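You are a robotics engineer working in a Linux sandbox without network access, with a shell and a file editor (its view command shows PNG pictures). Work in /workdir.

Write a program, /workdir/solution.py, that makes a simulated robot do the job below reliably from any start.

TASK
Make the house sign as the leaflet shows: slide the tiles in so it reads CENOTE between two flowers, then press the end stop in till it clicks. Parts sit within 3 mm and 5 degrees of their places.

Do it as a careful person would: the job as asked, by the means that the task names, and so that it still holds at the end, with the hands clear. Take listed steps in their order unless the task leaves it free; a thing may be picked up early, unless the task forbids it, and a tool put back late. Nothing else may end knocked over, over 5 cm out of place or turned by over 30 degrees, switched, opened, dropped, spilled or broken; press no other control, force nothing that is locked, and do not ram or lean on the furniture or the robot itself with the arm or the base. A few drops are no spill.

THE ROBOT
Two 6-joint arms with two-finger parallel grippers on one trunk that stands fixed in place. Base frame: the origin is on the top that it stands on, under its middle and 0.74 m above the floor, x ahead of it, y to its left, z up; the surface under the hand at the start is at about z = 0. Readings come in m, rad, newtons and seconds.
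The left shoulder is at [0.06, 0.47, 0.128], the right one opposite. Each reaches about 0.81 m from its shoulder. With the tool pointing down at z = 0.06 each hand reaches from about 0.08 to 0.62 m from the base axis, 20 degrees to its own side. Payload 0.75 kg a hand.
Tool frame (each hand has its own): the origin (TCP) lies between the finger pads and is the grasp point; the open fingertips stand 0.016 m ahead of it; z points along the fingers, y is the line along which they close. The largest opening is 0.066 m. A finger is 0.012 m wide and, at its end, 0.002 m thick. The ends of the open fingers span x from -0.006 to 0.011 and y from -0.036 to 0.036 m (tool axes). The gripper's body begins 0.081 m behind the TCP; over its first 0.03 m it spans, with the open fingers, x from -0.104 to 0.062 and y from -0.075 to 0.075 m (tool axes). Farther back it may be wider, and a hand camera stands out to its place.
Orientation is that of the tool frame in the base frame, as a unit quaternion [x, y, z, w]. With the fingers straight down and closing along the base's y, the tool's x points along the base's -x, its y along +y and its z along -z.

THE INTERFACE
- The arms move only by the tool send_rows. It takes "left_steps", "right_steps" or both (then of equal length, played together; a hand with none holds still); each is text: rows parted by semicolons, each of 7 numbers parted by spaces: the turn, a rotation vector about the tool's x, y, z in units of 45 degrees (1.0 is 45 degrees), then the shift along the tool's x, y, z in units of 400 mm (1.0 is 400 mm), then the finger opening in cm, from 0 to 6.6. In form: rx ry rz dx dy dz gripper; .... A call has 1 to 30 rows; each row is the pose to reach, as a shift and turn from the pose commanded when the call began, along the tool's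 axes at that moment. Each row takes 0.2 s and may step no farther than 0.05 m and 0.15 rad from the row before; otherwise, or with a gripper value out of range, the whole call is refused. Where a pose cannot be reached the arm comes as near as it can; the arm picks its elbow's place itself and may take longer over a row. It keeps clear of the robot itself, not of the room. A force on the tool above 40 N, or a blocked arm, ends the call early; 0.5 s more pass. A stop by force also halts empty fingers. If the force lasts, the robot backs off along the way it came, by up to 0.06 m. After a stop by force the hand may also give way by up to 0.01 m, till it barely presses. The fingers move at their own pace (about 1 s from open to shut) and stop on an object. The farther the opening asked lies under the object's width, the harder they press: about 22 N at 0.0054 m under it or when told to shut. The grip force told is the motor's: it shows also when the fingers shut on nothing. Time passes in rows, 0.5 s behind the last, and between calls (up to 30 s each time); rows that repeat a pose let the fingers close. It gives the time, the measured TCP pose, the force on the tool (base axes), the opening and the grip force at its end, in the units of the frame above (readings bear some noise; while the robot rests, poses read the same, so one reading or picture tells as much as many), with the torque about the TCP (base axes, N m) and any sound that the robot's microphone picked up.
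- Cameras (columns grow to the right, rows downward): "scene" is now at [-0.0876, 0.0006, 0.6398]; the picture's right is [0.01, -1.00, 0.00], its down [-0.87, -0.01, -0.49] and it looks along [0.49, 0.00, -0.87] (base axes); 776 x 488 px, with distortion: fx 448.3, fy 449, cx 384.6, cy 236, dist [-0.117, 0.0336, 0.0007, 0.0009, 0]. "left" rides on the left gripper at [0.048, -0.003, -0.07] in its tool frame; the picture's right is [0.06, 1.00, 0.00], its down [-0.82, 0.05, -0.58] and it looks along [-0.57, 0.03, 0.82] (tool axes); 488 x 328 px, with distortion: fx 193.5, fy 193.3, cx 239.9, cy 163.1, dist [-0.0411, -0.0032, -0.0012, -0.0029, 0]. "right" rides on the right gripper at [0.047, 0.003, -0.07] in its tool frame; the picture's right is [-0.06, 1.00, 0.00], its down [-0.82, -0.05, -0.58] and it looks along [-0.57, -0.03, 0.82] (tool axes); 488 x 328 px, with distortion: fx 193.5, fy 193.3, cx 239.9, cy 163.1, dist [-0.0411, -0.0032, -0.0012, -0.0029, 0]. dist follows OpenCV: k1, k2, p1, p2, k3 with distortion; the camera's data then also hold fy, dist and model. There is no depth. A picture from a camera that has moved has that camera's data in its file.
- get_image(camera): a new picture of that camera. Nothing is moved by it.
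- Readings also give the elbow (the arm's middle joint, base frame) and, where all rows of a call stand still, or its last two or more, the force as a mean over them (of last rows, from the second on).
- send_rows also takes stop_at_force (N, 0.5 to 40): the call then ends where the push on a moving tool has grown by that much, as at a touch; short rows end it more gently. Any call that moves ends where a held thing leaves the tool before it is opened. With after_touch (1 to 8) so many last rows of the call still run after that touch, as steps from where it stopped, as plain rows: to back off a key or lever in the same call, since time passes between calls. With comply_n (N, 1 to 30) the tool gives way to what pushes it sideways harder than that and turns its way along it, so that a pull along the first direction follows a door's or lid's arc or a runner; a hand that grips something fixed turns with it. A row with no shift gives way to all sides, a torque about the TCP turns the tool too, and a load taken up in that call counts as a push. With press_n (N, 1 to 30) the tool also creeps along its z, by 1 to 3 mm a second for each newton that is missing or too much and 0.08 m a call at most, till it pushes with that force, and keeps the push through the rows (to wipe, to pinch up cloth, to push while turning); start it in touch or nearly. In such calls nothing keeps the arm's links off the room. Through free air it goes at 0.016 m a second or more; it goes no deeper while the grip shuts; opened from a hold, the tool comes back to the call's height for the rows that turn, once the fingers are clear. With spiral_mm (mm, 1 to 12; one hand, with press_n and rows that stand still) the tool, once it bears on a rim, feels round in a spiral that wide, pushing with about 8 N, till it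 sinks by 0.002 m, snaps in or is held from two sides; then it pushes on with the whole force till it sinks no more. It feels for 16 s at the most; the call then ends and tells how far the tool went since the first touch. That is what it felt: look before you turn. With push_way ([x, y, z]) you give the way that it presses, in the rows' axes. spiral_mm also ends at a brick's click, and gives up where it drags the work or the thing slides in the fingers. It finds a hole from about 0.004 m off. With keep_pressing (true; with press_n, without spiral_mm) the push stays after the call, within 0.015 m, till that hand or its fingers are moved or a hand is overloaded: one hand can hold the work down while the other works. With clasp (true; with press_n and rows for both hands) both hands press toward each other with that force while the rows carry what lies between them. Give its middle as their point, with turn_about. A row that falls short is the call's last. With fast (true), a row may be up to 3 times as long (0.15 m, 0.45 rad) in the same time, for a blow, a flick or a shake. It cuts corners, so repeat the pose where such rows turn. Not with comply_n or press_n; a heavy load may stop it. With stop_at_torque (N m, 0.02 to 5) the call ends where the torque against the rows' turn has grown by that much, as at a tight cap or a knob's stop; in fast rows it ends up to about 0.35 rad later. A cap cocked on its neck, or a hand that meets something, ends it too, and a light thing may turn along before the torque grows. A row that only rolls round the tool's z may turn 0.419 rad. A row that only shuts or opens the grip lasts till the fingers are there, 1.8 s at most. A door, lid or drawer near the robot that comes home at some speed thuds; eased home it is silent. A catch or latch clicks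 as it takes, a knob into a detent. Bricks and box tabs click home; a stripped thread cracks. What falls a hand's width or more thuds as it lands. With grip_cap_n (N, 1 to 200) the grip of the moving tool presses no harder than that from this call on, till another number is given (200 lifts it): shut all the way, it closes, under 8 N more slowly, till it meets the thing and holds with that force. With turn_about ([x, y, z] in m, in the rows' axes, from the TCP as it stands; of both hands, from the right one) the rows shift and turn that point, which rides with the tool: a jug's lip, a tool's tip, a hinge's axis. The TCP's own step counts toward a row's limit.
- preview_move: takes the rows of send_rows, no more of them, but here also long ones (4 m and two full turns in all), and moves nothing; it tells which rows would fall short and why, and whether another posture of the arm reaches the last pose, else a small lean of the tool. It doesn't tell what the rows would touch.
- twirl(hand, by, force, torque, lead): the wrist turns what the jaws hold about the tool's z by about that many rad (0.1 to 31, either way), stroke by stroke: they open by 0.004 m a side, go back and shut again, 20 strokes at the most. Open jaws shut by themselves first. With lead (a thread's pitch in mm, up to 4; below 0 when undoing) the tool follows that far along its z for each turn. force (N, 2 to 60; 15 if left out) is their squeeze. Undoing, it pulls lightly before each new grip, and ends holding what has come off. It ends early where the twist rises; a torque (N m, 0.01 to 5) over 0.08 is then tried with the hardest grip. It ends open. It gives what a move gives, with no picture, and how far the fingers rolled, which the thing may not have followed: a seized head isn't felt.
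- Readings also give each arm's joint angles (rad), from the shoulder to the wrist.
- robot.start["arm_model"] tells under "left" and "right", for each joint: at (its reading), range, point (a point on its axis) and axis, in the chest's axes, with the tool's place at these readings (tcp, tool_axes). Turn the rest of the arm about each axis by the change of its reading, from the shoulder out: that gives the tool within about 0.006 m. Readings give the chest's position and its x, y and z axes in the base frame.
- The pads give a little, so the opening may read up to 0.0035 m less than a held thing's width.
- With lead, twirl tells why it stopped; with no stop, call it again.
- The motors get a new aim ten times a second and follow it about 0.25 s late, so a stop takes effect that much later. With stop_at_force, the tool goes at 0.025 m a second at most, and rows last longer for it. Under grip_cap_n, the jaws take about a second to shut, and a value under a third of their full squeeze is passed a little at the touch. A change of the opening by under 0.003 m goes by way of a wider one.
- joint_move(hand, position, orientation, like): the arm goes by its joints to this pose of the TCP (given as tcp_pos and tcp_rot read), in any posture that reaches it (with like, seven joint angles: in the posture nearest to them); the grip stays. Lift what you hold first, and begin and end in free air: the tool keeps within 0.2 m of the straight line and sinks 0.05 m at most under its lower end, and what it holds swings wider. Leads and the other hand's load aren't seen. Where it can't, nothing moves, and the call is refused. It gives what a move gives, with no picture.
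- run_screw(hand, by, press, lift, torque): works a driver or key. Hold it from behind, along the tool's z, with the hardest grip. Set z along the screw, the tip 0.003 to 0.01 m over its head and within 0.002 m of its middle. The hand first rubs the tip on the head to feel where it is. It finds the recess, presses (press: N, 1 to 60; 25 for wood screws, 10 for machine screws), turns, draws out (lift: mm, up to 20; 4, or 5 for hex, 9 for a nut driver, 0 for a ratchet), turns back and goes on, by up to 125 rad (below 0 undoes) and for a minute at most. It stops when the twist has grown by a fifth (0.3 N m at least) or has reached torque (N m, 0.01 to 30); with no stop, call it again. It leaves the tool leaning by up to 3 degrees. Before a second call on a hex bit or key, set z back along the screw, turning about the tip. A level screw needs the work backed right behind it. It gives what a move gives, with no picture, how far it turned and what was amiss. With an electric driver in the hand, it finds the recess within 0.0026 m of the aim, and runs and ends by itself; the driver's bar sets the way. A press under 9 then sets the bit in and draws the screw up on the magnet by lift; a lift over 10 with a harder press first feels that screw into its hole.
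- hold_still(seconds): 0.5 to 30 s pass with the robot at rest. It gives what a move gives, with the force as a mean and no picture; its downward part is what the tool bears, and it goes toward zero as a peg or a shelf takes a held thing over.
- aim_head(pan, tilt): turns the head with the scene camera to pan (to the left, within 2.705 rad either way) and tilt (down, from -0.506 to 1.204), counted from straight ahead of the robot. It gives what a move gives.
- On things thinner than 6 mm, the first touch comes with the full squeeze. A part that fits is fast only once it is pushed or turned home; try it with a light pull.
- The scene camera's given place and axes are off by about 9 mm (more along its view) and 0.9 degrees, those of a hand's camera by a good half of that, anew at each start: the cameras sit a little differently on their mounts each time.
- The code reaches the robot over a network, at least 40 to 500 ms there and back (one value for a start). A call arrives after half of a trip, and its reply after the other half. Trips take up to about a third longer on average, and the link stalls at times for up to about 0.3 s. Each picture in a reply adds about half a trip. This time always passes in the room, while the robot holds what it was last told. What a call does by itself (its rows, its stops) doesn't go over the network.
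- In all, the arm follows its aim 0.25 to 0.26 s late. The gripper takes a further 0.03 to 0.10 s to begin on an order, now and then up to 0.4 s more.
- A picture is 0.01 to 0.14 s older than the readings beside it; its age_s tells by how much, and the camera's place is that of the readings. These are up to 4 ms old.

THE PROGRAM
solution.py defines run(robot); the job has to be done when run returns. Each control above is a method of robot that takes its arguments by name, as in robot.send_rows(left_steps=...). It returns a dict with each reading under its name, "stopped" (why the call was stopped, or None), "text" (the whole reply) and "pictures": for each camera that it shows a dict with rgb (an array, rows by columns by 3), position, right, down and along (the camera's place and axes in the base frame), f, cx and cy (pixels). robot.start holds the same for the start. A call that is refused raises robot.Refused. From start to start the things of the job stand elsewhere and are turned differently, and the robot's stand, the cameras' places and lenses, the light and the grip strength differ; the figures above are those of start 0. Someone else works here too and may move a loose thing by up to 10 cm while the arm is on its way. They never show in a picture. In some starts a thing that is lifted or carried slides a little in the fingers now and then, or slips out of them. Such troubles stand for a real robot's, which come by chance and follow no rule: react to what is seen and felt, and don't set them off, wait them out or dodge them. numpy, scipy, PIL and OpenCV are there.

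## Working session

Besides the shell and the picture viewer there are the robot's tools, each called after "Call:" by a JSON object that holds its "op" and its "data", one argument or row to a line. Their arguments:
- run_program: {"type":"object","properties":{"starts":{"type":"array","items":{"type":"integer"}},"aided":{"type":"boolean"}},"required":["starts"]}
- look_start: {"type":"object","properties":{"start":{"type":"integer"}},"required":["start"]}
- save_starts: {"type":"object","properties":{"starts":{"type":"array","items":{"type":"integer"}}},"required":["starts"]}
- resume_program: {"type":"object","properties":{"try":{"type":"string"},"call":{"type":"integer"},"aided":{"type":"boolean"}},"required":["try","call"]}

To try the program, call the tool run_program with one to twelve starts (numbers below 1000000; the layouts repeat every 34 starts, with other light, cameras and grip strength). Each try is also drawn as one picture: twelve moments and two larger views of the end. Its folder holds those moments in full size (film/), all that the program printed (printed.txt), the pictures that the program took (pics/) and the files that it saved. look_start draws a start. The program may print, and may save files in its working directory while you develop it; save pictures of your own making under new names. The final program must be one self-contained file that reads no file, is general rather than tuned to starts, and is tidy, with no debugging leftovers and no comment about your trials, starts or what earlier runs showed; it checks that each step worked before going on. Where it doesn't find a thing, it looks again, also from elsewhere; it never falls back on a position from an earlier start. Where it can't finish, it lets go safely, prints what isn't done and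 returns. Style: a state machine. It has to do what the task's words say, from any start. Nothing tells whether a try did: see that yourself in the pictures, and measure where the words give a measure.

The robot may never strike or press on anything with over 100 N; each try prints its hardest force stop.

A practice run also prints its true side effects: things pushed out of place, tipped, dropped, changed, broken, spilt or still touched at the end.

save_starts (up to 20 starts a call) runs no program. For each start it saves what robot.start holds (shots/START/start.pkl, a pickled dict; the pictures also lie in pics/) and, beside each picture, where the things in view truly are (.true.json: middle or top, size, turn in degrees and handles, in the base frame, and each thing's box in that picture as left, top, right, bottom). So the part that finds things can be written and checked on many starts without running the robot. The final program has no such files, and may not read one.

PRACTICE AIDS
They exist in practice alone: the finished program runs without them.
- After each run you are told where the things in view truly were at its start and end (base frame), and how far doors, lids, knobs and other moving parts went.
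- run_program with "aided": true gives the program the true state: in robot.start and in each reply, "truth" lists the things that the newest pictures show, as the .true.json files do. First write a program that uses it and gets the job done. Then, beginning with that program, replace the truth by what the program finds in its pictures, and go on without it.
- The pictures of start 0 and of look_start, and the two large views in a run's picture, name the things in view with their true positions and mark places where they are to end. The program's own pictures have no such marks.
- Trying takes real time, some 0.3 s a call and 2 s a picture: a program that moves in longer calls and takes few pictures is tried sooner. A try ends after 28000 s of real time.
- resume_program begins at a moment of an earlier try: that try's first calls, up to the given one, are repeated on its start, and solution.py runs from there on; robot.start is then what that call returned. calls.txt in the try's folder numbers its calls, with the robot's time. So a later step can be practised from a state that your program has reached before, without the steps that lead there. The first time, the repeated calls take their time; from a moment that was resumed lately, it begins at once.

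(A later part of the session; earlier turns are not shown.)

View /workdir/v/m.png

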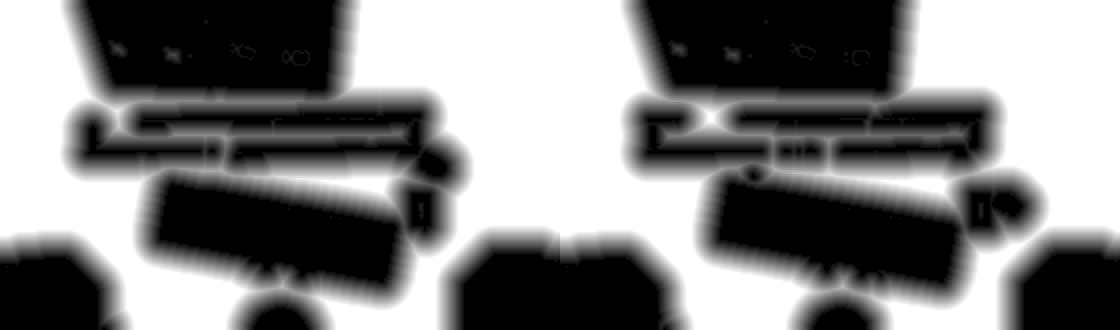

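```bash
cd /workdir && ls && wc -l src/*.py && cat build.sh final.sh && cat src/p8_job.py
```

```text
V.py
a2.py
a3.py
a4.py
a5.py
ana.py
ba.py
build.sh
cam.py
dev_extra.py
dev_log.py
dev_probe.py
dev_stop_only.py
dev_stop_pics.py
dev_tail.py
e1.py
e10.py
e2.py
e3.py
e30.py
e31.py
e32.py
e4.py
e5.py
e6.py
e7.py
e8.py
e9.py
ed.py
faces.pkl
final.sh
final_v1.py
final_v2.py
fr1.py
fr2.py
fr3.py
k0.py
kin.py
ksim.py
lay.py
lg.py
mkworlds.py
mont.py
mv.py
mv2.py
mv3.py
nt.sh
o1.txt
o2.txt
obs.pkl
pics
runs
shots
solution.py
src
src_bak_011
src_bak_014
src_bak_019
start0
stats.py
stops.pkl
stops2.pkl
t1.py
t10.py
t11.py
t12.py
t13.py
t14.py
t15.py
t16.py
t17.py
t18.py
t19.py
t2.py
t20.py
t21.py
t22.py
t23.py
t24.py
t25.py
t26.py
t27.py
t28.py
t29.py
t3.py
t30.py
t31.py
t32.py
t33.py
t34.py
t35.py
t36.py
t37.py
t38.py
t39.py
t4.py
t40.py
t41.py
t42.py
t43.py
t44.py
t5.py
t6.py
t7.py
t8.py
t9.py
v
vs.py
vw.py
worlds.pkl
xlib.py
  157 src/p1_base.py
   67 src/p25_fingers.py
   98 src/p2_edges.py
  171 src/p3_tiles.py
  114 src/p45_stop.py
   99 src/p4_frame.py
  240 src/p5_arm.py
  157 src/p6_hand.py
  801 src/p8_job.py
 1904 total
#!/bin/bash
cd /workdir; cat $(ls src/p[0-9]*.py | python -c "import sys;print(' '.join(sorted(sys.stdin.read().split(),key=lambda f:f.split('_')[0])))") dev_tail.py dev_extra.py > solution.py; python -c "import solution"
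#!/bin/bash
cd /workdir; python - <<'P'
import glob,re
text=''
for f in sorted(glob.glob('src/p[0-9]*.py'),key=lambda f:f.split('_')[0]):
    text+=''.join(l for l in open(f) if '# DEV' not in l).strip('\n')+'\n\n\n'
open('solution.py','w').write(text.rstrip('\n')+'\n')
P
python -c "import solution"; wc solution.py


# ---------------------------------------------------------------- the job

FACE_UP = pose(rotation=np.array([[0, -1, 0], [-1, 0, 0], [0, 0, -1.0]]))
# How far the opening lies under a part's width to grip it, and over it to come down round it or to guide it.
SQUEEZE, PLAY, LOOSE_PLAY = 10 * MM, 9 * MM, 5 * MM
# A tile's middle along the frame: laid in the mouth, slid under the lips, and right home as the last one.
LAY_X, SLID_X, HOME_X = 42 * MM, -31 * MM, -33 * MM
LOOK_HEIGHT = 45 * MM
BEFORE_SLOT = shift(16 * MM, 0, TONGUE_DEPTH + 12 * MM)
TOUCHDOWN = 2 * MM, 0, -2 * MM
MOST_TROUBLES, MOST_FETCHES = 8, 20    # for each part
STOP = "end stop"


@dataclass(eq=False)
class Part:
    kind: str
    pose: np.ndarray

    def corners(self):
        return STOP_CORNERS if self.kind == STOP else np.r_[tile_corners(), tile_corners(depth=TILE_THICKNESS)]

    def top(self):
        """A level pose in the middle of its upper side."""
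        height = apply(self.pose, STOP_BODY)[:, 2].max() if self.kind == STOP else self.pose[2, 3]
        return flat_pose(*self.pose[:2, 3], height, yaw_of(self.pose))

    def width(self, hold):
        return np.abs(hold[1, :3]).round() @ STOP_SIZE if self.kind == STOP else TILE_WIDTH


def tile_hold(flip, pitch):
    """A tile's pose in tool axes when it is gripped across its width, the tips level with its back."""
    depth = TILE_THICKNESS - TIP_WIDTH / 2 * abs(np.sin(pitch))
    return pose(TIP) @ spin(y=pitch) @ FACE_UP @ spin(z=flip * np.pi) @ shift(z=depth)


def stop_hold(quarter, pitch):
    """The stop's pose in tool axes when it is gripped across its thickness (even quarters) or its length."""
    return pose(TIP) @ shift(z=TIP_WIDTH / 8 * abs(np.sin(2 * pitch))) @ spin(y=pitch) @ FACE_UP @ spin(z=quarter * np.pi / 2)


def like(thing, other):
    """The pose, turned half round if that brings it nearer the other's."""
    return thing @ spin(z=np.pi) if thing[:3, 1] @ other[:3, 1] < 0 else thing


def around(place, reach):
    x, y = place[:2, 3]
    return x - reach, x + reach, y - reach, y + reach


class Job:
    """A state machine: each state is a method that checks its own work and gives the next state.

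    prepare -> calibrate -> survey -> choose, which leads to
      search         where the next part is not in sight,
      draw_frame     where the mouth lies too near an arm's foot,
      fetch_tile     (-> free_tile or pass_tile -> fetch_tile) -> lay_tile -> slide_tile -> push_tile -> choose,
      inspect_stop   -> fetch_stop (-> free_stop or rest_stop -> inspect_stop) -> insert_stop -> check_stop <-> press_stop,
      restore_frame  -> finish -> report.
    A step that fails leads to recover and a new survey, or, after too many failures, to finish.
    """

    def __init__(self, robot):
        self.robot = robot
        self.hands = [Hand(robot, side) for side in ("left", "right")]
        self.pan = None
        self.correction = None    # of the scene camera's given pose
        self.frame = None
        self.frame_place = None   # where the frame lay, if it had to be moved
        self.room = None          # points on the table and how free they are
        self.loose = []           # parts that lie about
        self.count = 0            # tiles that are in the frame
        self.newest = None        # the last of those, with its pose in the frame's axes
        self.hand = self.part = None
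        self.hold = None          # the part's pose in the tool's axes
        self.goal = None          # where the part goes next
        self.holding = self.seated = False
        self.troubles = self.fetches = 0
        self.chance = np.random.default_rng(0)

    def run(self):
        state = self.prepare
        while state:
            note("==", state.__name__, self.count, self.hand and self.hand.side, self.robot.last.get("time_s"))  # DEV
            try:
                state = state()
            except Exception as trouble:
                print(f"{state.__name__}: {trouble}")
                note("TROUBLE", trouble if isinstance(trouble, Trouble) else traceback.format_exc())  # DEV
                self.troubles += 1
                state = self.recover if self.troubles <= MOST_TROUBLES + 3 else self.report

    def clicked(self):
        return any(hand.heard_click for hand in self.hands)

    # -- seeing

    def overview(self, pan=0.0):
        if pan != self.pan:
            self.robot.aim_head(pan=pan, tilt=1.05)
            self.pan = pan
        view = View(self.robot.get_image(camera="scene")["pictures"]["scene"])
        if self.correction is not None:
            view.pose = nudged(view.pose, self.correction)
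        return view

    def other_views(self):
        """Views of the table with the head turned aside, then from each hand."""
        for hand in self.hands:
            self.park(hand)
        for pan in (-0.5, 0.5):
            yield self.overview(pan)
        for x, hand in itertools.product((0.38, 0.27, 0.16), self.hands):
            hand.asked_opening = WIDE_OPEN
            self.go(hand, downward((x, 0.26 * np.sign(hand.home[1, 3]), 0.24), 0, 5 * DEG))
            yield hand.look()

    def note_leaflet(self, view):
        leaflet = find_leaflet(view)
        for hand in self.hands:
            hand.leaflet = hand.leaflet if leaflet is None else leaflet

    def loose_tiles(self, view, found):
        """Those of the tiles found in a view that do not belong to the sign as far as it has got."""
        tiles, number = [], 0
        for kind, place, _ in sorted(found, key=lambda fit: (inverse(self.frame) @ fit[1])[0, 3]):
            if kind in SAME_UPSIDE_DOWN:
                before = [part.pose for part in self.loose if part.kind == kind and gap(part.pose, place) < 0.12]
                place = like(place, min(before, key=lambda other: gap(other, place), default=spin(z=-np.pi / 2)))
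            x, y, _ = apply(inverse(self.frame), view.on_level(place[:3, 3], self.frame[2, 3] + TILE_THICKNESS))
            on_lips = any(gap(part.pose, place) < 0.02 and part.pose[2, 3] > FLOOR + LIP_TOP + 3 * MM for part in self.loose)
            in_line = CLOSED_END < x < LIP_END and abs(y) < 6 * MM and abs((inverse(self.frame) @ place)[1, 0]) < 0.08
            note("in line", kind, x / MM, y / MM, in_line, on_lips)  # DEV
            if in_line and not on_lips and kind in SIGN[number:self.count]:
                number = SIGN.index(kind, number) + 1
            else:
                tiles.append(Part(kind, place))
        return tiles

    def spot_tile(self, view, tile, reach):
        """The pose of a tile that should lie within reach of its last known place, or None."""
        fit = fit_tile(view, tile.kind, tile.pose)
        if fit[1] < 0.9 or gap(fit[0], tile.pose) > 25 * MM:
            others = [part.pose for part in self.loose if part is not tile and part.kind == tile.kind]
            found = [place for _, place, _ in find_tiles(view, [tile.kind], around(tile.pose, reach + 0.06), tile.pose[2, 3], 3)
                     if gap(place, tile.pose) < reach and all(gap(place, other) > 35 * MM for other in others)]
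            if not found:
                return None
            fit = fit_tile(view, tile.kind, min(found, key=lambda place: gap(place, tile.pose)))
        note("spot", tile.kind, fit[1], fit[2], step_between(tile.pose, fit[0]) / U6)  # DEV
        if fit[1] < 0.8 or fit[2] < 0.45:
            return None
        return like(fit[0], tile.pose) if tile.kind in SAME_UPSIDE_DOWN else fit[0]

    def spot_frame(self, view, landmark=None):
        """The frame's pose from a hand's picture. Where little of it shows, a tile in it leads to it."""
        if landmark:
            tile, likeness, _ = fit_tile(view, landmark.kind, self.frame @ landmark.pose, DEG / 2, 2 * MM)
            guess = levelled(tile) @ inverse(landmark.pose)
            note("landmark", likeness, step_between(self.frame, guess) / U6)  # DEV
            if likeness > 0.7 and gap(guess, self.frame) < 12 * MM:
                frame, shares = fit_frame(view, guess, [1 * MM] * 3 + [0.3 * DEG] * 3, (3, 2, 2), True)
                note("frame", {k: (int(a), round(float(b), 2)) for k, (a, b) in shares.items()}, step_between(guess, frame) / U6)  # DEV
                return levelled(frame)
        spread = (6 * MM, 6 * MM, 2 * MM, DEG / 2, DEG / 2, 1.5 * DEG)
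        along = step_between(self.frame, fit_frame(view, self.frame, spread, (14, 8, 4), True)[0])[0]
        fits = [fit_frame(view, self.frame @ shift(along, across * MM), spread, (6, 4, 2, 2), True) for across in range(-6, 7, 2)]
        frame, shares = max(fits, key=lambda fit: sum(count * share for count, share in fit[1].values()))
        note("frame", {k: (int(a), round(float(b), 2)) for k, (a, b) in shares.items()}, step_between(self.frame, frame) / U6)  # DEV
        if sum(count * share for count, share in (shares["rim"], shares["lip"]) if share > 0.45) < 8:
            raise Trouble("the frame is not where it was")
        return levelled(frame)

    def spot_held_stop(self, view, expected):
        """The held stop's pose and likeness. It is taken not to have swung unless that shows plainly."""
        across = np.abs(self.hold[1, :3]) > 0.5
        for swing in (8 * DEG, 0.5 * DEG):
            spread = np.r_[np.where(across, 0.4 * MM, 1.5 * MM), np.where(across, swing, 0.5 * DEG)]
            stop, likeness, _ = fit_stop(view, brassiness(view), expected, spread)
            note("held stop", likeness, step_between(expected, stop) / U6)  # DEV
            if np.linalg.norm(step_between(expected, stop)[3:]) > 4.5 * DEG:
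                break
        # Over the frame the brass mirrors the iron, which falsifies its outline.
        return expected if over_frame(self.frame, expected[:3, 3], 20 * MM) else stop, likeness

    def look_past_part(self):
        """Measures how the part sits between the fingers. Gives the view with the part hidden."""
        view, expected = self.hand.look(), self.hand.tool @ self.hold
        if self.part.kind == STOP:
            fits = [self.spot_held_stop(view, expected)]
        else:
            fits = (fit_tile(view, self.part.kind, expected @ shift(y=slid) @ spin(x=swung))
                    for slid, swung in itertools.product((0, 12 * MM, -12 * MM), (0, 15 * DEG, -15 * DEG)))
        for place, likeness, *_ in fits:
            note("held", likeness, step_between(expected, place) / U6)  # DEV
            if likeness > 0.8:
                self.hold = inverse(self.hand.tool) @ place
                hide(view, apply(place, self.part.corners()), 2)
                return view
        raise Trouble("the part is not between the fingers")

    def look_in_channel(self):
        """Measures the frame and the newest tile in it. Gives how far along the channel that tile lies."""
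        view = self.hand.look()
        self.frame = self.spot_frame(view)
        hide_lips(view, self.frame)
        seen = self.spot_tile(view, self.part, 0.08)
        note("in channel", None if seen is None else step_between(self.in_channel(0), seen) / U6)  # DEV
        if seen is None or not self.lies_in_channel(seen):
            raise Trouble("the tile does not lie in the channel")
        self.part.pose = seen
        return apply(inverse(self.frame), seen[:3, 3])[0]

    def in_channel(self, x, lift=0.0):
        return self.frame @ shift(x, 0, TILE_THICKNESS + lift)

    def at_slot(self, stop):
        return gap(stop, self.frame) < 12 * MM and abs(stop[2, 2]) > 0.9

    def lies_in_channel(self, place):
        """Whether a tile lies flat on the floor, the right way up, with no end on a lip or on the mouth's low wall."""
        x, y, z, roll, pitch, yaw = step_between(self.in_channel(0), place)
        most_roll = 3.5 * DEG if x < LIP_END else (1.6 + 0.2 * self.troubles) * DEG
        return (HOME_X - 15 * MM < x < MOUTH_END and abs(y) < 3 * MM and abs(z) < 3 * MM
                and abs(roll) < most_roll and abs(pitch) < 4.5 * DEG and abs(yaw) < 4 * DEG)

    # -- handling

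    def height_over(self, start, goal):
        """The height of what lies near the way between two poses."""
        top = FLOOR + LIP_TOP + 10 * MM
        way = start[:2, 3] + np.linspace(0, 1, 20)[:, None] * (goal - start)[:2, 3]
        for part in self.loose:
            if np.linalg.norm(way - part.pose[:2, 3], axis=1).min() < 0.14:
                top = max(top, apply(part.pose, part.corners())[:, 2].max())
        return top

    def go(self, hand, goal):
        """Brings an empty hand to a pose, the other one out of its way."""
        for other in self.hands:
            if other is not hand:
                self.park(other)
        hand.travel(goal, self.height_over(hand.tool, goal) + 25 * MM)

    def park(self, hand):
        if np.linalg.norm(step_between(hand.tool, hand.home)) > 0.05:
            hand.travel(hand.home, 0.08)

    def take(self):
        """Comes down on the part with the planned hold and grips it, unless something is in the fingers' way."""
        hand, width = self.hand, self.part.width(self.hold)
        hand.asked_opening = width + PLAY
        if not hand.approach(self.part.pose @ inverse(self.hold)):
            hand.move(hand.tool @ shift(z=-25 * MM))
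            return False
        self.hold[:3, 3] = apply(inverse(hand.tool), self.part.pose[:3, 3]) * (1, 0, 1)
        hand.grip(width - SQUEEZE)
        note("gripped", hand.opening / MM, hand.reply[hand.side + "_gripper_force"])  # DEV
< truncated lines 396-628 >
...   view = self.overview(pan)
            found = find_tiles(view, sorted(set(SIGN)), TABLE)
            frame = find_frame(view, [place for _, place, _ in found], self.frame)
            if frame is not None:
                break
        else:
            raise Trouble("the frame is not in sight")
        self.note_leaflet(view)
        self.frame, self.room = frame, find_room(view, frame)
        self.loose = self.loose_tiles(view, found)
        stop = find_stop(view, frame, TABLE)
        if stop is not None:
            self.loose.append(Part(STOP, stop))
        note("survey", self.count, step_between(np.eye(4), self.frame) / U6, *("\n%s %s" % (t.kind, step_between(np.eye(4), t.pose) / U6) for t in self.loose))  # DEV
        return self.choose

    def wanted(self):
        return SIGN[self.count] if self.count < len(SIGN) else STOP

    def choose(self):
        if self.seated:
            return self.restore_frame
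        if self.count == 0 and self.mouth_strain(self.frame) > 4:
            return self.draw_frame
        if not any(part.kind == self.wanted() for part in self.loose):
            return self.search
        return self.inspect_stop if self.wanted() == STOP else self.fetch_tile

    def search(self):
        """Looks for the next part from other places."""
        kind = self.wanted()
        for view in self.other_views():
            if kind == STOP:
                found = [Part(STOP, stop) for stop in [find_stop(view, self.frame, WIDER_TABLE)] if stop is not None]
            else:
                found = self.loose_tiles(view, find_tiles(view, [kind], WIDER_TABLE))
            if found:
                self.loose += found
                return self.choose
        raise Trouble(f"'{kind}' is not in sight")

    # -- states: the frame

    def draw_frame(self):
        """Draws the frame by its closed end till there is room to work at the mouth."""
        self.count_fetch()
        if self.frame_place is None:
            self.frame_place = self.frame
        for way in np.arange(30, 160, 10) * MM:
            if self.mouth_strain(self.frame @ shift(-way)) < 1:
                self.move_frame(28 * MM, -way)
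                return self.survey
        raise Trouble("the frame's mouth is out of reach")

    def restore_frame(self):
        """Pushes a frame that was moved back to where it lay."""
        way = 0 if self.frame_place is None else step_between(self.frame, self.frame_place)[0]
        if way < 25 * MM:
            return self.finish
        self.count_fetch()
        self.move_frame(-25 * MM, way - 10 * MM)
        return self.survey

    # -- states: the tiles

    def fetch_tile(self):
        self.count_fetch()
        tiles = [part for part in self.loose if part.kind == self.wanted()]
        in_the_way = [part for part in tiles if over_frame(self.frame, part.pose[:3, 3])]
        plans = {part: self.plan_tile(part) for part in in_the_way or tiles}
        self.part = tile = min(plans, key=lambda part: plans[part][0])
        cost, self.hold, self.hand, self.goal = plans[tile]
        hand = self.hand
        note("plan", tile.kind, cost, hand.side, turn_vector(self.hold @ inverse(tile_hold(0, 0))) / DEG, self.goal is not None)  # DEV
        if not np.isfinite(cost):
            raise Trouble(f"tile {tile.kind} is out of reach")
        hand.asked_opening = WIDE_OPEN
        self.go(hand, tile.pose @ inverse(self.hold) @ shift(z=-LOOK_HEIGHT))
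        expected, seen = tile.pose, self.spot_tile(hand.look(), tile, 0.13)
        if seen is None:
            raise Trouble(f"tile {tile.kind} is not where it was")
        tile.pose = levelled(seen) if tilt_of(seen) < 3 * DEG else seen
        step = step_between(expected, tile.pose)
        if np.linalg.norm(step[:3]) > 15 * MM or np.linalg.norm(step[3:]) > 10 * DEG:
            return self.fetch_tile
        if self.lies_in_channel(tile.pose):
            return self.push_tile
        if not self.take():
            return self.free_tile
        return self.lay_tile if self.goal is None else self.pass_tile

    def free_tile(self):
        self.draw_aside(32 * MM, np.array([0, 180]) * DEG)
        return self.fetch_tile

    def pass_tile(self):
        """Lays the tile across the frame's lips, to be gripped anew."""
        self.set_down(self.goal, 8 * MM)
        self.hand.grip(TILE_WIDTH + PLAY)
        return self.fetch_tile

    def lay_tile(self):
        self.frame = self.set_down(shift(LAY_X, 0, TILE_THICKNESS), 9 * MM, self.newest)
        if not self.lies_in_channel(self.part.pose):
            raise Trouble("the tile does not lie flat in the mouth")
        return self.slide_tile

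    def slide_tile(self):
        """Slides the tile under the lips between the loose fingers; the front one pushes the others on."""
        end = SLID_X + (13 * MM if self.count == len(SIGN) - 1 else 0)
        self.shove(end - LOOSE_PLAY / 2)
        self.part.pose = self.in_channel(end)
        self.hand.asked_opening = WIDE_OPEN
        return self.push_tile

    def push_tile(self):
        """Checks that the tile is well in, the last one right home, and else pushes it on with the shut fingertips."""
        hand, last = self.hand, self.count == len(SIGN) - 1
        for extra in np.array([3.5, 5, 7, 9]) * MM:
            x = self.look_in_channel()
            if x < (HOME_X + 1 * MM if last else SLID_X + 5 * MM):
                place = inverse(self.frame) @ self.part.pose
                self.newest = Part(self.part.kind, flat_pose(*place[:2, 3], TILE_THICKNESS, yaw_of(place)))
                self.loose.remove(self.part)
                self.count, self.troubles, self.fetches = self.count + 1, 0, 0
                return self.survey if last else self.choose
            behind = self.in_channel(x + TILE_WIDTH / 2 + 13 * MM, 5 * MM)
            cost, hold = self.best_hold(hand, behind, [self.in_channel(-10 * MM)])
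            if not np.isfinite(cost):
                raise Trouble("the fingers cannot get behind the tile")
            hand.asked_opening = 0
            self.go(hand, raised(behind, 20 * MM) @ inverse(hold))
            hand.grip(0)
            hand.move(behind @ inverse(hold), speed=0.5)
            self.shove((HOME_X - extra if last else SLID_X - 2 * MM) + TILE_WIDTH / 2 + 2.5 * MM)
            self.part.pose = self.in_channel(HOME_X)
            hand.grip(WIDE_OPEN)
        raise Trouble("the tile does not go further in")

    # -- states: the end stop

    def hover(self, place, headings):
        """Brings the hand that gets there most easily over a place, open, to look at it."""
        poses = [(hand, downward(place[:3, 3], heading, pitch * DEG) @ shift(-TIP[0], 0, -TIP[2] - LOOK_HEIGHT))
                 for hand, heading, pitch in itertools.product(self.hands, headings, range(-30, 31, 10))]
        costs = [hand.strain(tool, tool @ shift(z=LOOK_HEIGHT)) + 4 * np.linalg.norm(lean_and_heading(tool)[0])
                 + 0.3 * np.linalg.norm(step_between(hand.tool, tool)) + self.whim() for hand, tool in poses]
        if not np.isfinite(min(costs)):
            raise Trouble("the end stop is out of reach")
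        self.hand, tool = poses[np.argmin(costs)]
        self.hand.asked_opening = WIDE_OPEN
        self.go(self.hand, tool)

    def inspect_stop(self):
        """Sees from near how the stop rests."""
        self.part = next(part for part in self.loose if part.kind == STOP)
        self.hover(flat_pose(*self.part.pose[:2, 3], 25 * MM, 0), np.arange(0, 360, 45) * DEG)
        stop = find_stop(self.hand.look(), self.frame, around(self.part.pose, 0.15))
        if stop is None:
            raise Trouble("the end stop is not where it was")
        note("stop", step_between(np.eye(4), stop) / U6, stop[2, :3], (stop[:3, 3] - self.part.pose[:3, 3]) / MM)  # DEV
        self.part.pose = stop
        return self.check_stop if self.at_slot(stop) else self.fetch_stop

    def fetch_stop(self):
        self.count_fetch()
        for hand in self.hands:
            hand.heard_click = False
        expected = self.part.pose
        self.hold, self.hand, self.goal = self.plan_stop(expected)
        self.hand.asked_opening = WIDE_OPEN
        self.go(self.hand, expected @ inverse(self.hold) @ shift(z=-LOOK_HEIGHT))
        view = self.hand.look()
        stop, likeness, _ = fit_stop(view, brassiness(view), expected, resting_spread(expected, 5 * MM))
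        step = step_between(expected, stop)
        note("again", likeness, step / U6)  # DEV
        if likeness < 0.8 or np.linalg.norm(step[:3]) > 15 * MM or np.linalg.norm(step[3:]) > 10 * DEG:
            return self.inspect_stop
        self.part.pose = stop
        if not self.take():
            return self.free_stop
        self.hand.move(raised(self.hand.tool, 20 * MM), speed=0.5)
        self.look_past_part()
        return self.insert_stop if over_frame(self.frame, self.goal[:3, 3]) else self.rest_stop

    def free_stop(self):
        if self.at_slot(self.part.pose):
            raise Trouble("the fingers do not get down beside the end stop")
        self.hover(self.part.top(), np.arange(0, 360, 45) * DEG)
        self.draw_aside(48 * MM, np.arange(0, 360, 30) * DEG)
        return self.inspect_stop

    def rest_stop(self):
        """Sets the stop on the table, turned, or where the other hand reaches it."""
        hand = self.hand
        self.carry(raised(self.goal, 15 * MM))
        self.look_past_part()
        hand.lower(self.goal @ inverse(self.hold), (5 * MM, *TOUCHDOWN))
        note("down", step_between(self.goal, hand.tool @ self.hold) / U6)  # DEV
        self.let_go(15 * MM)
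        hand.move(hand.tool @ shift(z=-LOOK_HEIGHT), speed=0.5)
        return self.inspect_stop

    def insert_stop(self):
        """Sets the tongue into the slot, feeling for it if need be, and lets go."""
        hand, seat = self.hand, inverse(self.frame) @ like(self.frame, self.goal) @ SEATED

        def above_seat(height):
            return raised(self.frame @ seat, height) @ inverse(self.hold)

        self.carry(self.frame @ BEFORE_SLOT @ seat)
        self.frame = self.spot_frame(self.look_past_part(), self.newest)
        hand.move(above_seat(TONGUE_DEPTH + 4 * MM))
        first = self.frame  # DEV
        self.frame = refined_frame(self.look_past_part(), self.frame)
        note("refined", step_between(first, self.frame) / U6)  # DEV
        hand.settle(above_seat(TONGUE_DEPTH + 3 * MM), 0.5 * MM, 1.5 * MM, 4)
        note("above", step_between(self.frame @ SEATED, like(hand.tool @ self.hold, self.frame)) / U6)  # DEV
        hand.lower(above_seat(0), (4.5 * MM, 2 * MM))
        note("down", step_between(self.frame @ SEATED, like(hand.tool @ self.hold, self.frame)) / U6)  # DEV
        if not self.clicked() and hand.tool[2, 3] > above_seat(6 * MM)[2, 3]:
            hand.play([np.zeros(6)] * 5, push_way=(-hand.read[2, :3]).tolist(), press_n=8, spiral_mm=4)
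            note("felt", step_between(self.frame @ SEATED, like(hand.tool @ self.hold, self.frame)) / U6)  # DEV
        self.let_go(7 * MM)
        hand.withdraw()
        return self.check_stop

    def check_stop(self):
        """Sees whether the stop stands in its slot."""
        self.hover(self.frame @ shift(z=12 * MM), yaw_of(self.frame) + np.array([90, -90]) * DEG)
        self.hand.grip(WIDE_OPEN)
        view = self.hand.look()
        spread = (5 * MM, 5 * MM, 0.7 * MM, DEG, DEG, 10 * DEG)
        stop, likeness, _ = fit_stop(view, brassiness(view), self.frame @ SEATED @ shift(z=1.5 * MM), spread)
        if likeness < 0.8:
            raise Trouble("the end stop does not stand at its slot")
        hide(view, apply(stop, STOP_CORNERS), 2)
        self.frame, self.part.pose = self.spot_frame(view, self.newest), stop
        x, y, _, _, _, yaw = np.abs(step_between(self.frame @ SEATED, stop))
        note("check", likeness, step_between(self.frame @ SEATED, stop) / U6, self.clicked())  # DEV
        if self.clicked() and gap(stop, self.frame) < 8 * MM:
            self.seated, self.troubles, self.fetches = True, 0, 0
            return self.restore_frame
        return self.press_stop if x < 3 * MM and y < 7 * MM and yaw < 5 * DEG else self.fetch_stop

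    def press_stop(self):
        """Presses on the stop's top with the shut fingertips, a little harder each time, till it clicks."""
        hand = self.hand
        seated = self.frame[2, 3] + STOP_SIZE[2]
        top = hand.touching((*self.frame[:2, 3], seated))
        hand.grip(0)
        hand.move(raised(top, TONGUE_DEPTH + 4 * MM))
        hand.settle(raised(top, TONGUE_DEPTH + 4 * MM), 1 * MM, 3 * MM)
        for depth in np.array([0, 3, 6, 10, 15, 21, 28, 36]) * MM:
            hand.move(raised(top, -depth), speed=0.3)
            proud = tip_height(hand.tool) - seated
            note("pressed", depth / MM, proud / MM, apply(inverse(self.frame) @ hand.tool, TIP) / MM, hand.reply[hand.side + "_force"], hand.heard_click)  # DEV
            if self.clicked() or hand.upthrust > (10 if proud > 6 * MM else 26):
                break
        hand.move(raised(hand.tool, 30 * MM), speed=0.5)
        if self.clicked():
            return self.check_stop
        if proud < 1.5 * MM:
            self.seated = True
            return self.restore_frame
        self.part.pose[2, 3] = seated + proud - STOP_SIZE[2] / 2
        return self.fetch_stop

    # -- states: trouble and the end

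    def recover(self):
        """Frees the hands and puts down what they hold."""
        for hand in self.hands:
            if hand.aim is None:
                hand.withdraw()
        if self.holding and self.has_grip():
            if self.troubles <= MOST_TROUBLES + 1 and not self.clicked():
                self.carry(raised(self.part.pose, 6 * MM))
                self.hand.lower(self.part.pose @ inverse(self.hold), TOUCHDOWN)
            self.let_go()
        elif self.holding:
            lost = self.hand.tool @ self.hold
            self.loose.append(Part(self.part.kind, flat_pose(*lost[:2, 3], 0, yaw_of(lost))))
        self.holding = False
        for hand in self.hands:
            if hand.asked_opening < hand.opening + 2 * MM < WIDE_OPEN - PLAY:
                hand.grip(hand.opening + PLAY)
        if self.troubles > MOST_TROUBLES:
            return self.finish
        return self.prepare if self.correction is None else self.survey

    def finish(self):
        for hand in self.hands:
            self.park(hand)
        return self.report

    def report(self):
        if self.count < len(SIGN):
            print(f"Not done: the tiles {SIGN[self.count:]} and the end stop are not in the frame.")
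        elif not self.clicked():
            print("Not done: the tiles are in, but the end stop has not clicked home.")
        else:
            print("Done: the sign reads CENOTE between two flowers and the end stop has clicked home.")


def run(robot):
    Job(robot).run()
```

```bash
cd /workdir && cat src/p6_hand.py
```

```text
# ---------------------------------------------------------------- a hand with its camera, among obstacles

HAND_POINTS = MM * np.array(
    [(x, side * y, z) for side in (1, -1) for x, y, z in (
        (4, 38, 16), (20, 62, -36), (-28, 50, -56), (35, 76, -81), (-35, 76, -81), (35, 76, -115), (-35, 76, -115),
        (64, 21, -58), (-104, 25, -95), (-104, 25, -145), (45, 35, -200), (-45, 35, -200))])
POLE_RADIUS, FOOT_RADIUS, FOOT_HEIGHT = 0.025, 0.065, 0.16
# The robot keeps these balls on the hand (middle, radius) off a box in the arm's foot, given for the left arm.
GUARD_BALLS = MM * np.array([(x, side * y, z, radius) for side in (1, -1) for x, y, z, radius in (
    (-2, 41, 7, 104), (27, 64, -35, 93), (-5, 0, -117, 91), (83, 0, -82, 65), (-13, 28, -74, 140))])
GUARD_BOX, GUARD_SIZE = flat_pose(-28 * MM, 29 * MM, 0, 0.2), np.array([40, 48, 40]) * MM


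class Hand(Drive):
    def __init__(self, robot, side):
        super().__init__(robot, side)
        self.mount = None
        self.leaflet = None
        self.home = downward((0.26, 1.06 * self.links.shoulder[1], 0.2))

    def picture(self):
        return View(self.robot.get_image(camera=self.side)["pictures"][self.side])

    def look(self):
        view = self.picture()
        view.pose = self.tool @ self.mount
        hide_fingers(view, self.tool, self.opening)
        return view

    def find_mount(self):
        """Measures where the camera sits against the fingers, from their outline before the bright floor."""
        for heading, pitch in ((0, 40), (25, 50), (0, 25), (45, 35)):
            self.move(downward(self.home[:3, 3] + (0.08, 0, 0.05), heading * DEG * np.sign(self.home[1, 3]), pitch * DEG))
            views, openings = [], []
            for opening in (WIDE_OPEN, 30 * MM):
                self.grip(opening)
                views.append(self.picture())
                views[-1].pose = inverse(self.read) @ views[-1].pose
                openings.append(self.opening)
            self.asked_opening = WIDE_OPEN
            fingers, share = fit_fingers(views, openings)
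            note(self.side, "mount", share, step_between(np.eye(4), fingers) / U6)  # DEV
            if share > 0.75:
                self.mount = inverse(fingers) @ views[0].pose
                return
        raise Trouble(f"the {self.side} camera does not make out its fingers")

    def clearance(self, tool, load=()):
        """How far the hand and its load keep from the leaflet, the camera's pole and the arm's own foot."""
        points = apply(tool, np.vstack([HAND_POINTS, *load]))
        from_foot = np.linalg.norm(points[:, :2] - self.links.shoulder[:2], axis=1) - FOOT_RADIUS
        least = min(np.linalg.norm(points[:, :2], axis=1).min() - POLE_RADIUS,
                    np.maximum(from_foot, points[:, 2] - FOOT_HEIGHT).min(), self.guard_margin(tool))
        if self.leaflet is not None:
            x, y, z = apply(inverse(self.leaflet), points).T
            least = min(least, np.max([z * np.sin(LEAFLET_LEAN) - x * np.cos(LEAFLET_LEAN), abs(y) - LEAFLET_WIDTH / 2,
                                       z - LEAFLET_HEIGHT], 0).min())
        return least

    def guard_margin(self, tool):
        """How far a pose lies from those that the robot refuses as too near its own foot."""
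        if gap(tool, pose(self.links.shoulder)) > 0.3:
            return np.inf
        balls = apply(self.links.tool(self.joints_for(tool)), GUARD_BALLS[:, :3]) - self.links.shoulder * (1, 1, 0)
        balls = apply(inverse(GUARD_BOX), balls * (1, np.sign(self.links.shoulder[1]), 1))
        return (np.linalg.norm(np.maximum(np.abs(balls) - GUARD_SIZE, 0), axis=1) - GUARD_BALLS[:, 3]).min()

    def strain(self, *tools):
        """Nothing for poses with room to spare, more as they near a limit, infinite where they cannot be taken."""
        leeway, clearance = min(map(self.leeway, tools)), min(map(self.clearance, tools))
        if leeway < 0.04 or clearance < 3 * MM:
            return np.inf
        return 10 * max(0, 0.3 - leeway) + 200 * max(0, 20 * MM - clearance)

    def at_height(self, tool, height):
        """The pose drawn back along the fingers until their tips are at least this high, and kept within reach."""
        tool = tool @ shift(z=min(0, (height - apply(tool, TIP)[2]) / tool[2, 2]))
        inward = (self.links.shoulder - tool[:3, 3]) * (1, 1, 0)
        for _ in range(12):
            if self.joints_for(tool)[2] > 0.25:
                break
            tool = pose(5 * MM * inward / np.linalg.norm(inward)) @ tool
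        return tool

    def travel(self, goal, height, load=()):
        """Goes up, across at that height and down to the goal, by a detour where the way is tight."""
        first, last = self.at_height(self.tool, height), self.at_height(goal, height)
        wanted = min(15 * MM, self.clearance(first, load) - 2 * MM, self.clearance(last, load) - 2 * MM)

        def aside(tool, by):
            middle = np.array([0.27, 0.6 * self.links.shoulder[1], tool[2, 3]]) - tool[:3, 3]
            middle[1] *= tool[0, 3] < 0.27
            return pose(middle * min(1, by / (np.linalg.norm(middle) + 1e-9))) @ tool

        best = None
        for early, late in sorted(itertools.product((0, 0.04, 0.08, 0.14), repeat=2), key=sum):
            goals = [self.tool]
            for tool in (first, aside(first, early), aside(last, late), last):
                if np.linalg.norm(step_between(goals[-1], tool)) > 3 * MM and np.linalg.norm(step_between(goal, tool)) > 3 * MM:
                    goals.append(tool)
            tools = self.route(goals[1:] + [goal])
            room = min(self.clearance(tool, load) for tool in tools) - (min(map(self.leeway, tools)) < -0.03)
            if best is None or room > best[0]:
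                best = room, goals[1:] + [goal]
            if room >= wanted:
                break
        self.move(*best[1])


def calibrate(scene, tiles, looks):
    """Finds the arms' joint offsets, the scene camera's true pose and the tiles' places from all sightings.

    A look is (hand, joint angles, {tile's number: its pose in the camera's axes}); the scene's has no hand.
    Gives the offsets by hand, the step that corrects the scene camera, and the tiles' poses.
    """
    hands = list(dict.fromkeys(hand for hand, _, _ in looks if hand))
    blocks = ([np.array([1, 2, 2, 2.5, 2.5, 3]) * DEG] * len(hands) + [(0.008, 0.008, 0.014, *[0.9 * DEG] * 3)]
              + [(0.1, 0.1, 0.1, 1, 1, 1)] * len(tiles) + [(*[0.5 * MM] * 3, *[0.2 * DEG] * 3)] * len(looks))
    spread = np.concatenate(blocks)
    near = [any(hand and number in seen for hand, _, seen in looks) for number in range(len(tiles))]

    def unpack(x):
        x = (x * spread).reshape(-1, 6)
        return (dict(zip(hands, x)), x[len(hands)], [nudged(t, step) for t, step in zip(tiles, x[len(hands) + 1:])], x[-len(looks):])

    def corners(tile):
        points = apply(tile, tile_corners())
        return (points[:, :2] / points[:, 2:]).ravel()

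    def misses(x, levels):
        offsets, correction, places, wobbles = unpack(x)
        groups = []
        for (hand, q, seen), wobble in zip(looks, wobbles):
            camera = nudged(hand.links.tool(q + offsets[hand]), wobble) @ hand.mount if hand else nudged(scene, correction)
            groups += [(corners(inverse(camera) @ places[number]) - corners(tile)) / (0.002 if hand else 0.0008)
                       for number, tile in seen.items()]
        for place, level in zip(places, levels):
            lie = np.array([place[2, 3] - (level or 17 * MM), place[0, 2], place[1, 2]])
            groups.append(lie / ((0.5 * MM, 0.4 * DEG, 0.4 * DEG) if level else (5 * MM, 4 * DEG, 4 * DEG)))
        return groups

    x, levels = np.zeros(len(spread)), [None] * len(tiles)
    for tolerance in (100, 20, 6, 3, 2, 2, 2):
        if tolerance <= 3:
            places = unpack(x)[2]
            flat = [seen and tilt_of(place) < 3 * DEG for place, seen in zip(places, near)]
            rack = np.median([place[2, 3] for place, is_flat in zip(places, flat) if is_flat] or [0])
            levels = [is_flat and (RACK_FACE if place[2, 3] > rack - 6 * MM else TILE_THICKNESS) for place, is_flat in zip(places, flat)]
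        groups = misses(x, levels)
        weights = np.concatenate([np.full(len(g), 1 / (1 + np.mean(g ** 2) / tolerance ** 2)) for g in groups])
        rest = np.concatenate(groups)
        slopes = np.stack([np.concatenate(misses(x + 1e-5 * step, levels)) - rest for step in np.eye(len(x))], 1) / 1e-5
        x -= np.linalg.solve((slopes.T * weights) @ slopes + np.eye(len(x)), (slopes.T * weights) @ rest + x)
    note("calibration", np.array([np.sqrt(np.mean(g ** 2)) for g in misses(x, levels)]), levels)  # DEV
    return unpack(x)[:3]
```

```bash
cd /workdir && cat src/p5_arm.py
```

```text
# ---------------------------------------------------------------- one arm

DOWN = np.diag([-1.0, 1.0, -1.0])
WIDE_OPEN = 66 * MM


class Trouble(Exception):
    """A step did not work out."""


def about(axis, angle):
    return turn(np.eye(3)[axis] * angle)


def read_pose(reply, side):
    return pose(reply[side + "_tcp_pos"], Rotation.from_quat(reply[side + "_tcp_rot"]).as_matrix())


def downward(position, heading=0.0, pitch=0.0):
    """A tool pose with the fingers down; pitch swings them away from the camera's side."""
    return pose(position, about(2, heading) @ about(1, -pitch) @ DOWN)


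def lean_and_heading(tool):
    axis = np.cross(-UP, tool[:3, 2])
    lean = axis * np.arccos(np.clip(-tool[2, 2], -1, 1)) / (np.linalg.norm(axis) + 1e-12)
    return lean, yaw_of(turn(-lean) @ tool[:3, :3] @ DOWN)


def tip_height(tool):
    """The height of the fingertips' lowest corner."""
    return apply(tool, TIP)[2] - abs(tool[2, 0]) * TIP_WIDTH / 2


def raised(tool, by):
    return shift(z=by) @ tool


class Linkage:
    """The arm's geometry: waist, shoulder, elbow, forearm roll, wrist pitch and wrist roll."""

    def __init__(self, start, side):
        model = start["arm_model"][side]
        shoulder, elbow, wrist = np.array(model["point"])[[1, 3, 5]]
        self.shoulder = shoulder + start["chest position"]
        self.upper, self.fore = np.linalg.norm(elbow - shoulder), np.linalg.norm(wrist - elbow)
        self.hand = np.linalg.norm(model["tcp"] - wrist)
        moving = [0, 1, 3, 4, 5, 6]
        self.low, self.high = np.array(model["range"])[moving].T
        bent = self.angles(read_pose(start, side))[1] - model["at"][1]
        self.low[1:5] = self.low[1] + bent, 0.2, -1.9, 0.2
        self.high[1:4] = self.high[1] + bent, self.high[2] - bent, 1.9

    def tool(self, q):
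        upper, fore = about(2, q[0]) @ about(1, q[1]), about(2, q[0]) @ about(1, q[1] + q[2])
        hand = fore @ about(2, q[3]) @ about(1, q[4]) @ about(2, q[5])
        return pose(self.shoulder + self.upper * upper[:, 2] + self.fore * fore[:, 2] + self.hand * hand[:, 2], hand)

    def angles(self, tool):
        x, y, z = wrist = tool[:3, 3] - self.hand * tool[:3, 2] - self.shoulder
        bend = np.arccos(np.clip((wrist @ wrist - self.upper ** 2 - self.fore ** 2) / (2 * self.upper * self.fore), -1, 1))
        lean = np.arctan2(np.hypot(x, y), z) - np.arctan2(self.fore * np.sin(bend), self.upper + self.fore * np.cos(bend))
        waist = np.arctan2(y, x)
        rest = (about(2, waist) @ about(1, lean + bend)).T @ tool[:3, :3]
        return np.array([waist, lean, bend, np.arctan2(rest[1, 2], rest[0, 2]), np.arccos(np.clip(rest[2, 2], -1, 1)),
                         np.arctan2(rest[2, 1], -rest[2, 0])])

    def leeway(self, q):
        return min((q - self.low).min(), (self.high - q).min())

    def sag(self, q):
        """How far the arm's weight turns each soft joint past its command."""
        roll, wrist = (100 * (self.tool(q - 0.01 * np.eye(6)[joint]) - self.tool(q))[2, 3] for joint in (3, 4))
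        fore = self.fore * np.sin(q[1] + q[2])
        reach = self.upper * np.sin(q[1]) + fore
        return np.array([0, 54.5 * reach + 14 * wrist, 22 * fore + 9 * wrist, 38 * roll, 18 * wrist, 0]) / 1000


class Drive:
    """Moves the tool along true paths, leading each joint by what its friction takes."""

    def __init__(self, robot, side):
        self.robot, self.side = robot, side
        self.links = Linkage(robot.start, side)
        self.offsets = np.zeros(6)
        self.aim = None
        self.asked_opening = WIDE_OPEN
        self.heard_click = False
        self.take(robot.start)

    def take(self, reply):
        self.reply = reply
        self.read = read_pose(reply, self.side)
        self.q = self.links.angles(self.read)
        self.tool = self.links.tool(self.q + self.offsets)
        self.opening = reply[self.side + "_finger_gap"]
        self.upthrust = reply[self.side + "_force"][2]
        self.heard_click |= any(sound in str(reply.get("heard")) for sound in ("click", "snap"))

    def joints_for(self, tool):
        return self.links.angles(tool) - self.offsets

    def leeway(self, tool):
        q = self.joints_for(tool)
        return min(self.links.leeway(q), self.links.leeway(q + self.offsets))

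    def band(self, q):
        """The leads of command over reading between which each joint stays still."""
        sag = self.links.sag(q)
        middle = np.array([0, 2.4, 0.4, 0, -0.6, 0.1]) / 1000 - sag
        play = np.array([2.7, 5.2, 3.4, 2.2, 3.0, 3.2]) / 1000 + 0.58 * np.abs(sag)
        return np.array([middle - play, middle + play])

    def anchor(self):
        """Commands the present pose outright, so that later rows start from a known command."""
        aim = self.links.tool(self.q + self.band(self.q).mean(0))
        self.take(self.robot.joint_move(hand=self.side, position=aim[:3, 3].tolist(), like=self.reply[self.side + "_joint angles"],
                                        orientation=Rotation.from_matrix(aim[:3, :3]).as_quat().tolist()))
        self.aim = aim

    def play(self, steps, **options):
        """Sends rows (shift, turn) from the commanded pose, which is unknown until the caller sets it again."""
        text = ";".join(" ".join(f"{v:.6f}" for v in (*step[3:] / (45 * DEG), *step[:3] / 0.4, 100 * self.asked_opening))
                        for step in steps)
        self.aim = None
        self.take(self.robot.send_rows(**{self.side + "_steps": text}, **options))

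    def withdraw(self):
        """Lifts the tool into free air from a commanded pose that is not known."""
        self.play([np.r_[self.read[2, :3] * height, 0, 0, 0] for height in (0.01, 0.025, 0.045)])
        self.anchor()

    def send(self, aims):
        """Plays commanded poses as rows, with more rows where a step is too long."""
        rows, last = [], self.aim
        for aim in aims:
            step = step_between(last, aim)
            count = int(max(np.linalg.norm(step[:3]) / 0.049, np.linalg.norm(step[3:]) / 0.147)) + 1
            rows += [nudged(last, step * k / count) for k in range(1, count)] + [aim]
            last = aim
        while rows:
            steps = [step_between(self.aim, row) for row in rows[:30]]
            steps = steps[:next((k for k, step in enumerate(steps) if np.linalg.norm(step[3:]) > 2.95), None)]
            self.play(steps)
            if self.reply["stopped"] or "out of reach" in self.reply["text"]:
                raise Trouble(f"the {self.side} arm stopped short ({self.reply['stopped'] or 'out of reach'})")
            self.aim, rows = rows[len(steps) - 1], rows[len(steps):]

    def follow(self, tools):
        """Runs through true poses, one a row, and ends with no pull on any joint."""
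        path = [self.q] + [self.joints_for(tool) for tool in tools]
        ways, still = [np.zeros(6)], path[0].copy()
        for q in path[1:]:
            moved = np.abs(q - still) > 0.0008
            ways.append(np.where(moved, np.sign(q - still), ways[-1]))
            still[moved] = q[moved]
        commands = []
        for q, way in zip(path + path[-1:] * 2, [ways[1], *ways[1:], ways[-1], 0]):
            low, high = self.band(q)
            commands.append(self.links.tool(q + (low + high + way * (high - low)) / 2))
        self.send(commands)

    def line(self, start, goal, speed=1.0, ending=0.08):
        """Poses along a straight way, turning the way round that the wrist allows, and slow at both ends."""
        (lean, heading), (end_lean, end_heading) = lean_and_heading(start), lean_and_heading(goal)
        joints = self.joints_for(goal) - self.joints_for(start)
        swing = joints[0] - joints[5] + wrapped(end_heading - heading - joints[0] + joints[5])
        way = goal[:3, 3] - start[:3, 3]
        size = max(np.linalg.norm(way) / 0.04, np.hypot(swing, np.linalg.norm(end_lean - lean)) / 0.125) / speed + 1e-6
        for count in range(1, 400):
            pace = np.minimum(1, np.minimum(0.5 * np.arange(1, count + 1), ending * 2.5 ** np.arange(count)[::-1]))
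            if pace.sum() >= size:
                break
        return [pose(start[:3, 3] + f * way, turn(lean + f * (end_lean - lean)) @ about(2, heading + f * swing) @ DOWN)
                for f in np.cumsum(pace) / pace.sum()]

    def route(self, goals, speed=1.0):
        tools = [self.tool]
        for number, goal in enumerate(goals, 1):
            tools += self.line(tools[-1], goal, speed, 0.08 if number == len(goals) else 0.4)
        return tools[1:]

    def move(self, *goals, speed=1.0):
        tools = self.route(goals, speed)
        if min(map(self.leeway, tools)) < min(0, self.leeway(self.tool)) - 0.04:
            raise Trouble(f"the {self.side} arm cannot reach that far")
        self.follow(tools)

    def settle(self, goal, level=0.6 * MM, height=1.2 * MM, tries=3):
        """Corrects until the fingertips are this near their place, aiming higher while friction keeps them low."""
        low = lead = 0
        for _ in range(tries):
            miss = apply(goal, TIP) - apply(self.tool, TIP)
            if np.linalg.norm(miss[:2]) < level and abs(miss[2]) < height:
                return
            lead = lead + 0.7 * miss[2] if low and miss[2] > height else 0
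            low = miss[2] > height
            self.move(raised(goal, lead))

    def approach(self, goal):
        """Goes to a pose along the fingers, by stages. Gives whether their way was free."""
        def miss():
            return apply(inverse(goal) @ self.tool, TIP) - TIP

        for short in np.array([25, 16, 8, -0.5]) * MM:
            self.move(goal @ shift(z=-short))
            note("stage", int(short / MM), (miss() + (0, 0, short)) / MM, self.upthrust)  # DEV
            if miss()[2] + short < -4.5 * MM or abs(miss()[0]) > 6 * MM:
                return False
        for _ in range(3):
            note("grasp miss", miss() / MM, self.upthrust)  # DEV
            if abs(miss()[2]) < 1.2 * MM:
                break
            self.move(goal @ shift(z=1 * MM if miss()[2] < 0 else 0))
        return miss()[2] > -2.5 * MM

    def touching(self, point):
        """The pose that has the fingertips on a point, with the tool turned as it is."""
        tool = pose(point, self.tool[:3, :3]) @ pose(-TIP)
        return raised(tool, point[2] - tip_height(tool))

    def lower(self, goal, heights):
        """Comes down on a pose by stages, till the tool bears on something."""
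        for height in heights:
            self.move(raised(goal, height), speed=0.5)
            if self.upthrust > 6 or self.tool[2, 3] > goal[2, 3] + height + 3 * MM:
                return

    def grip(self, opening):
        """Takes any push off the tool, then opens or shuts the fingers."""
        if self.aim is None:
            self.asked_opening = opening
            return self.play([np.zeros(6)])
        rest = self.links.tool(self.q + self.band(self.q).mean(0))
        if np.linalg.norm(step_between(self.aim, rest)[:3]) > 1.5 * MM:
            self.send([rest])
        self.asked_opening = opening
        self.send([self.aim])
```

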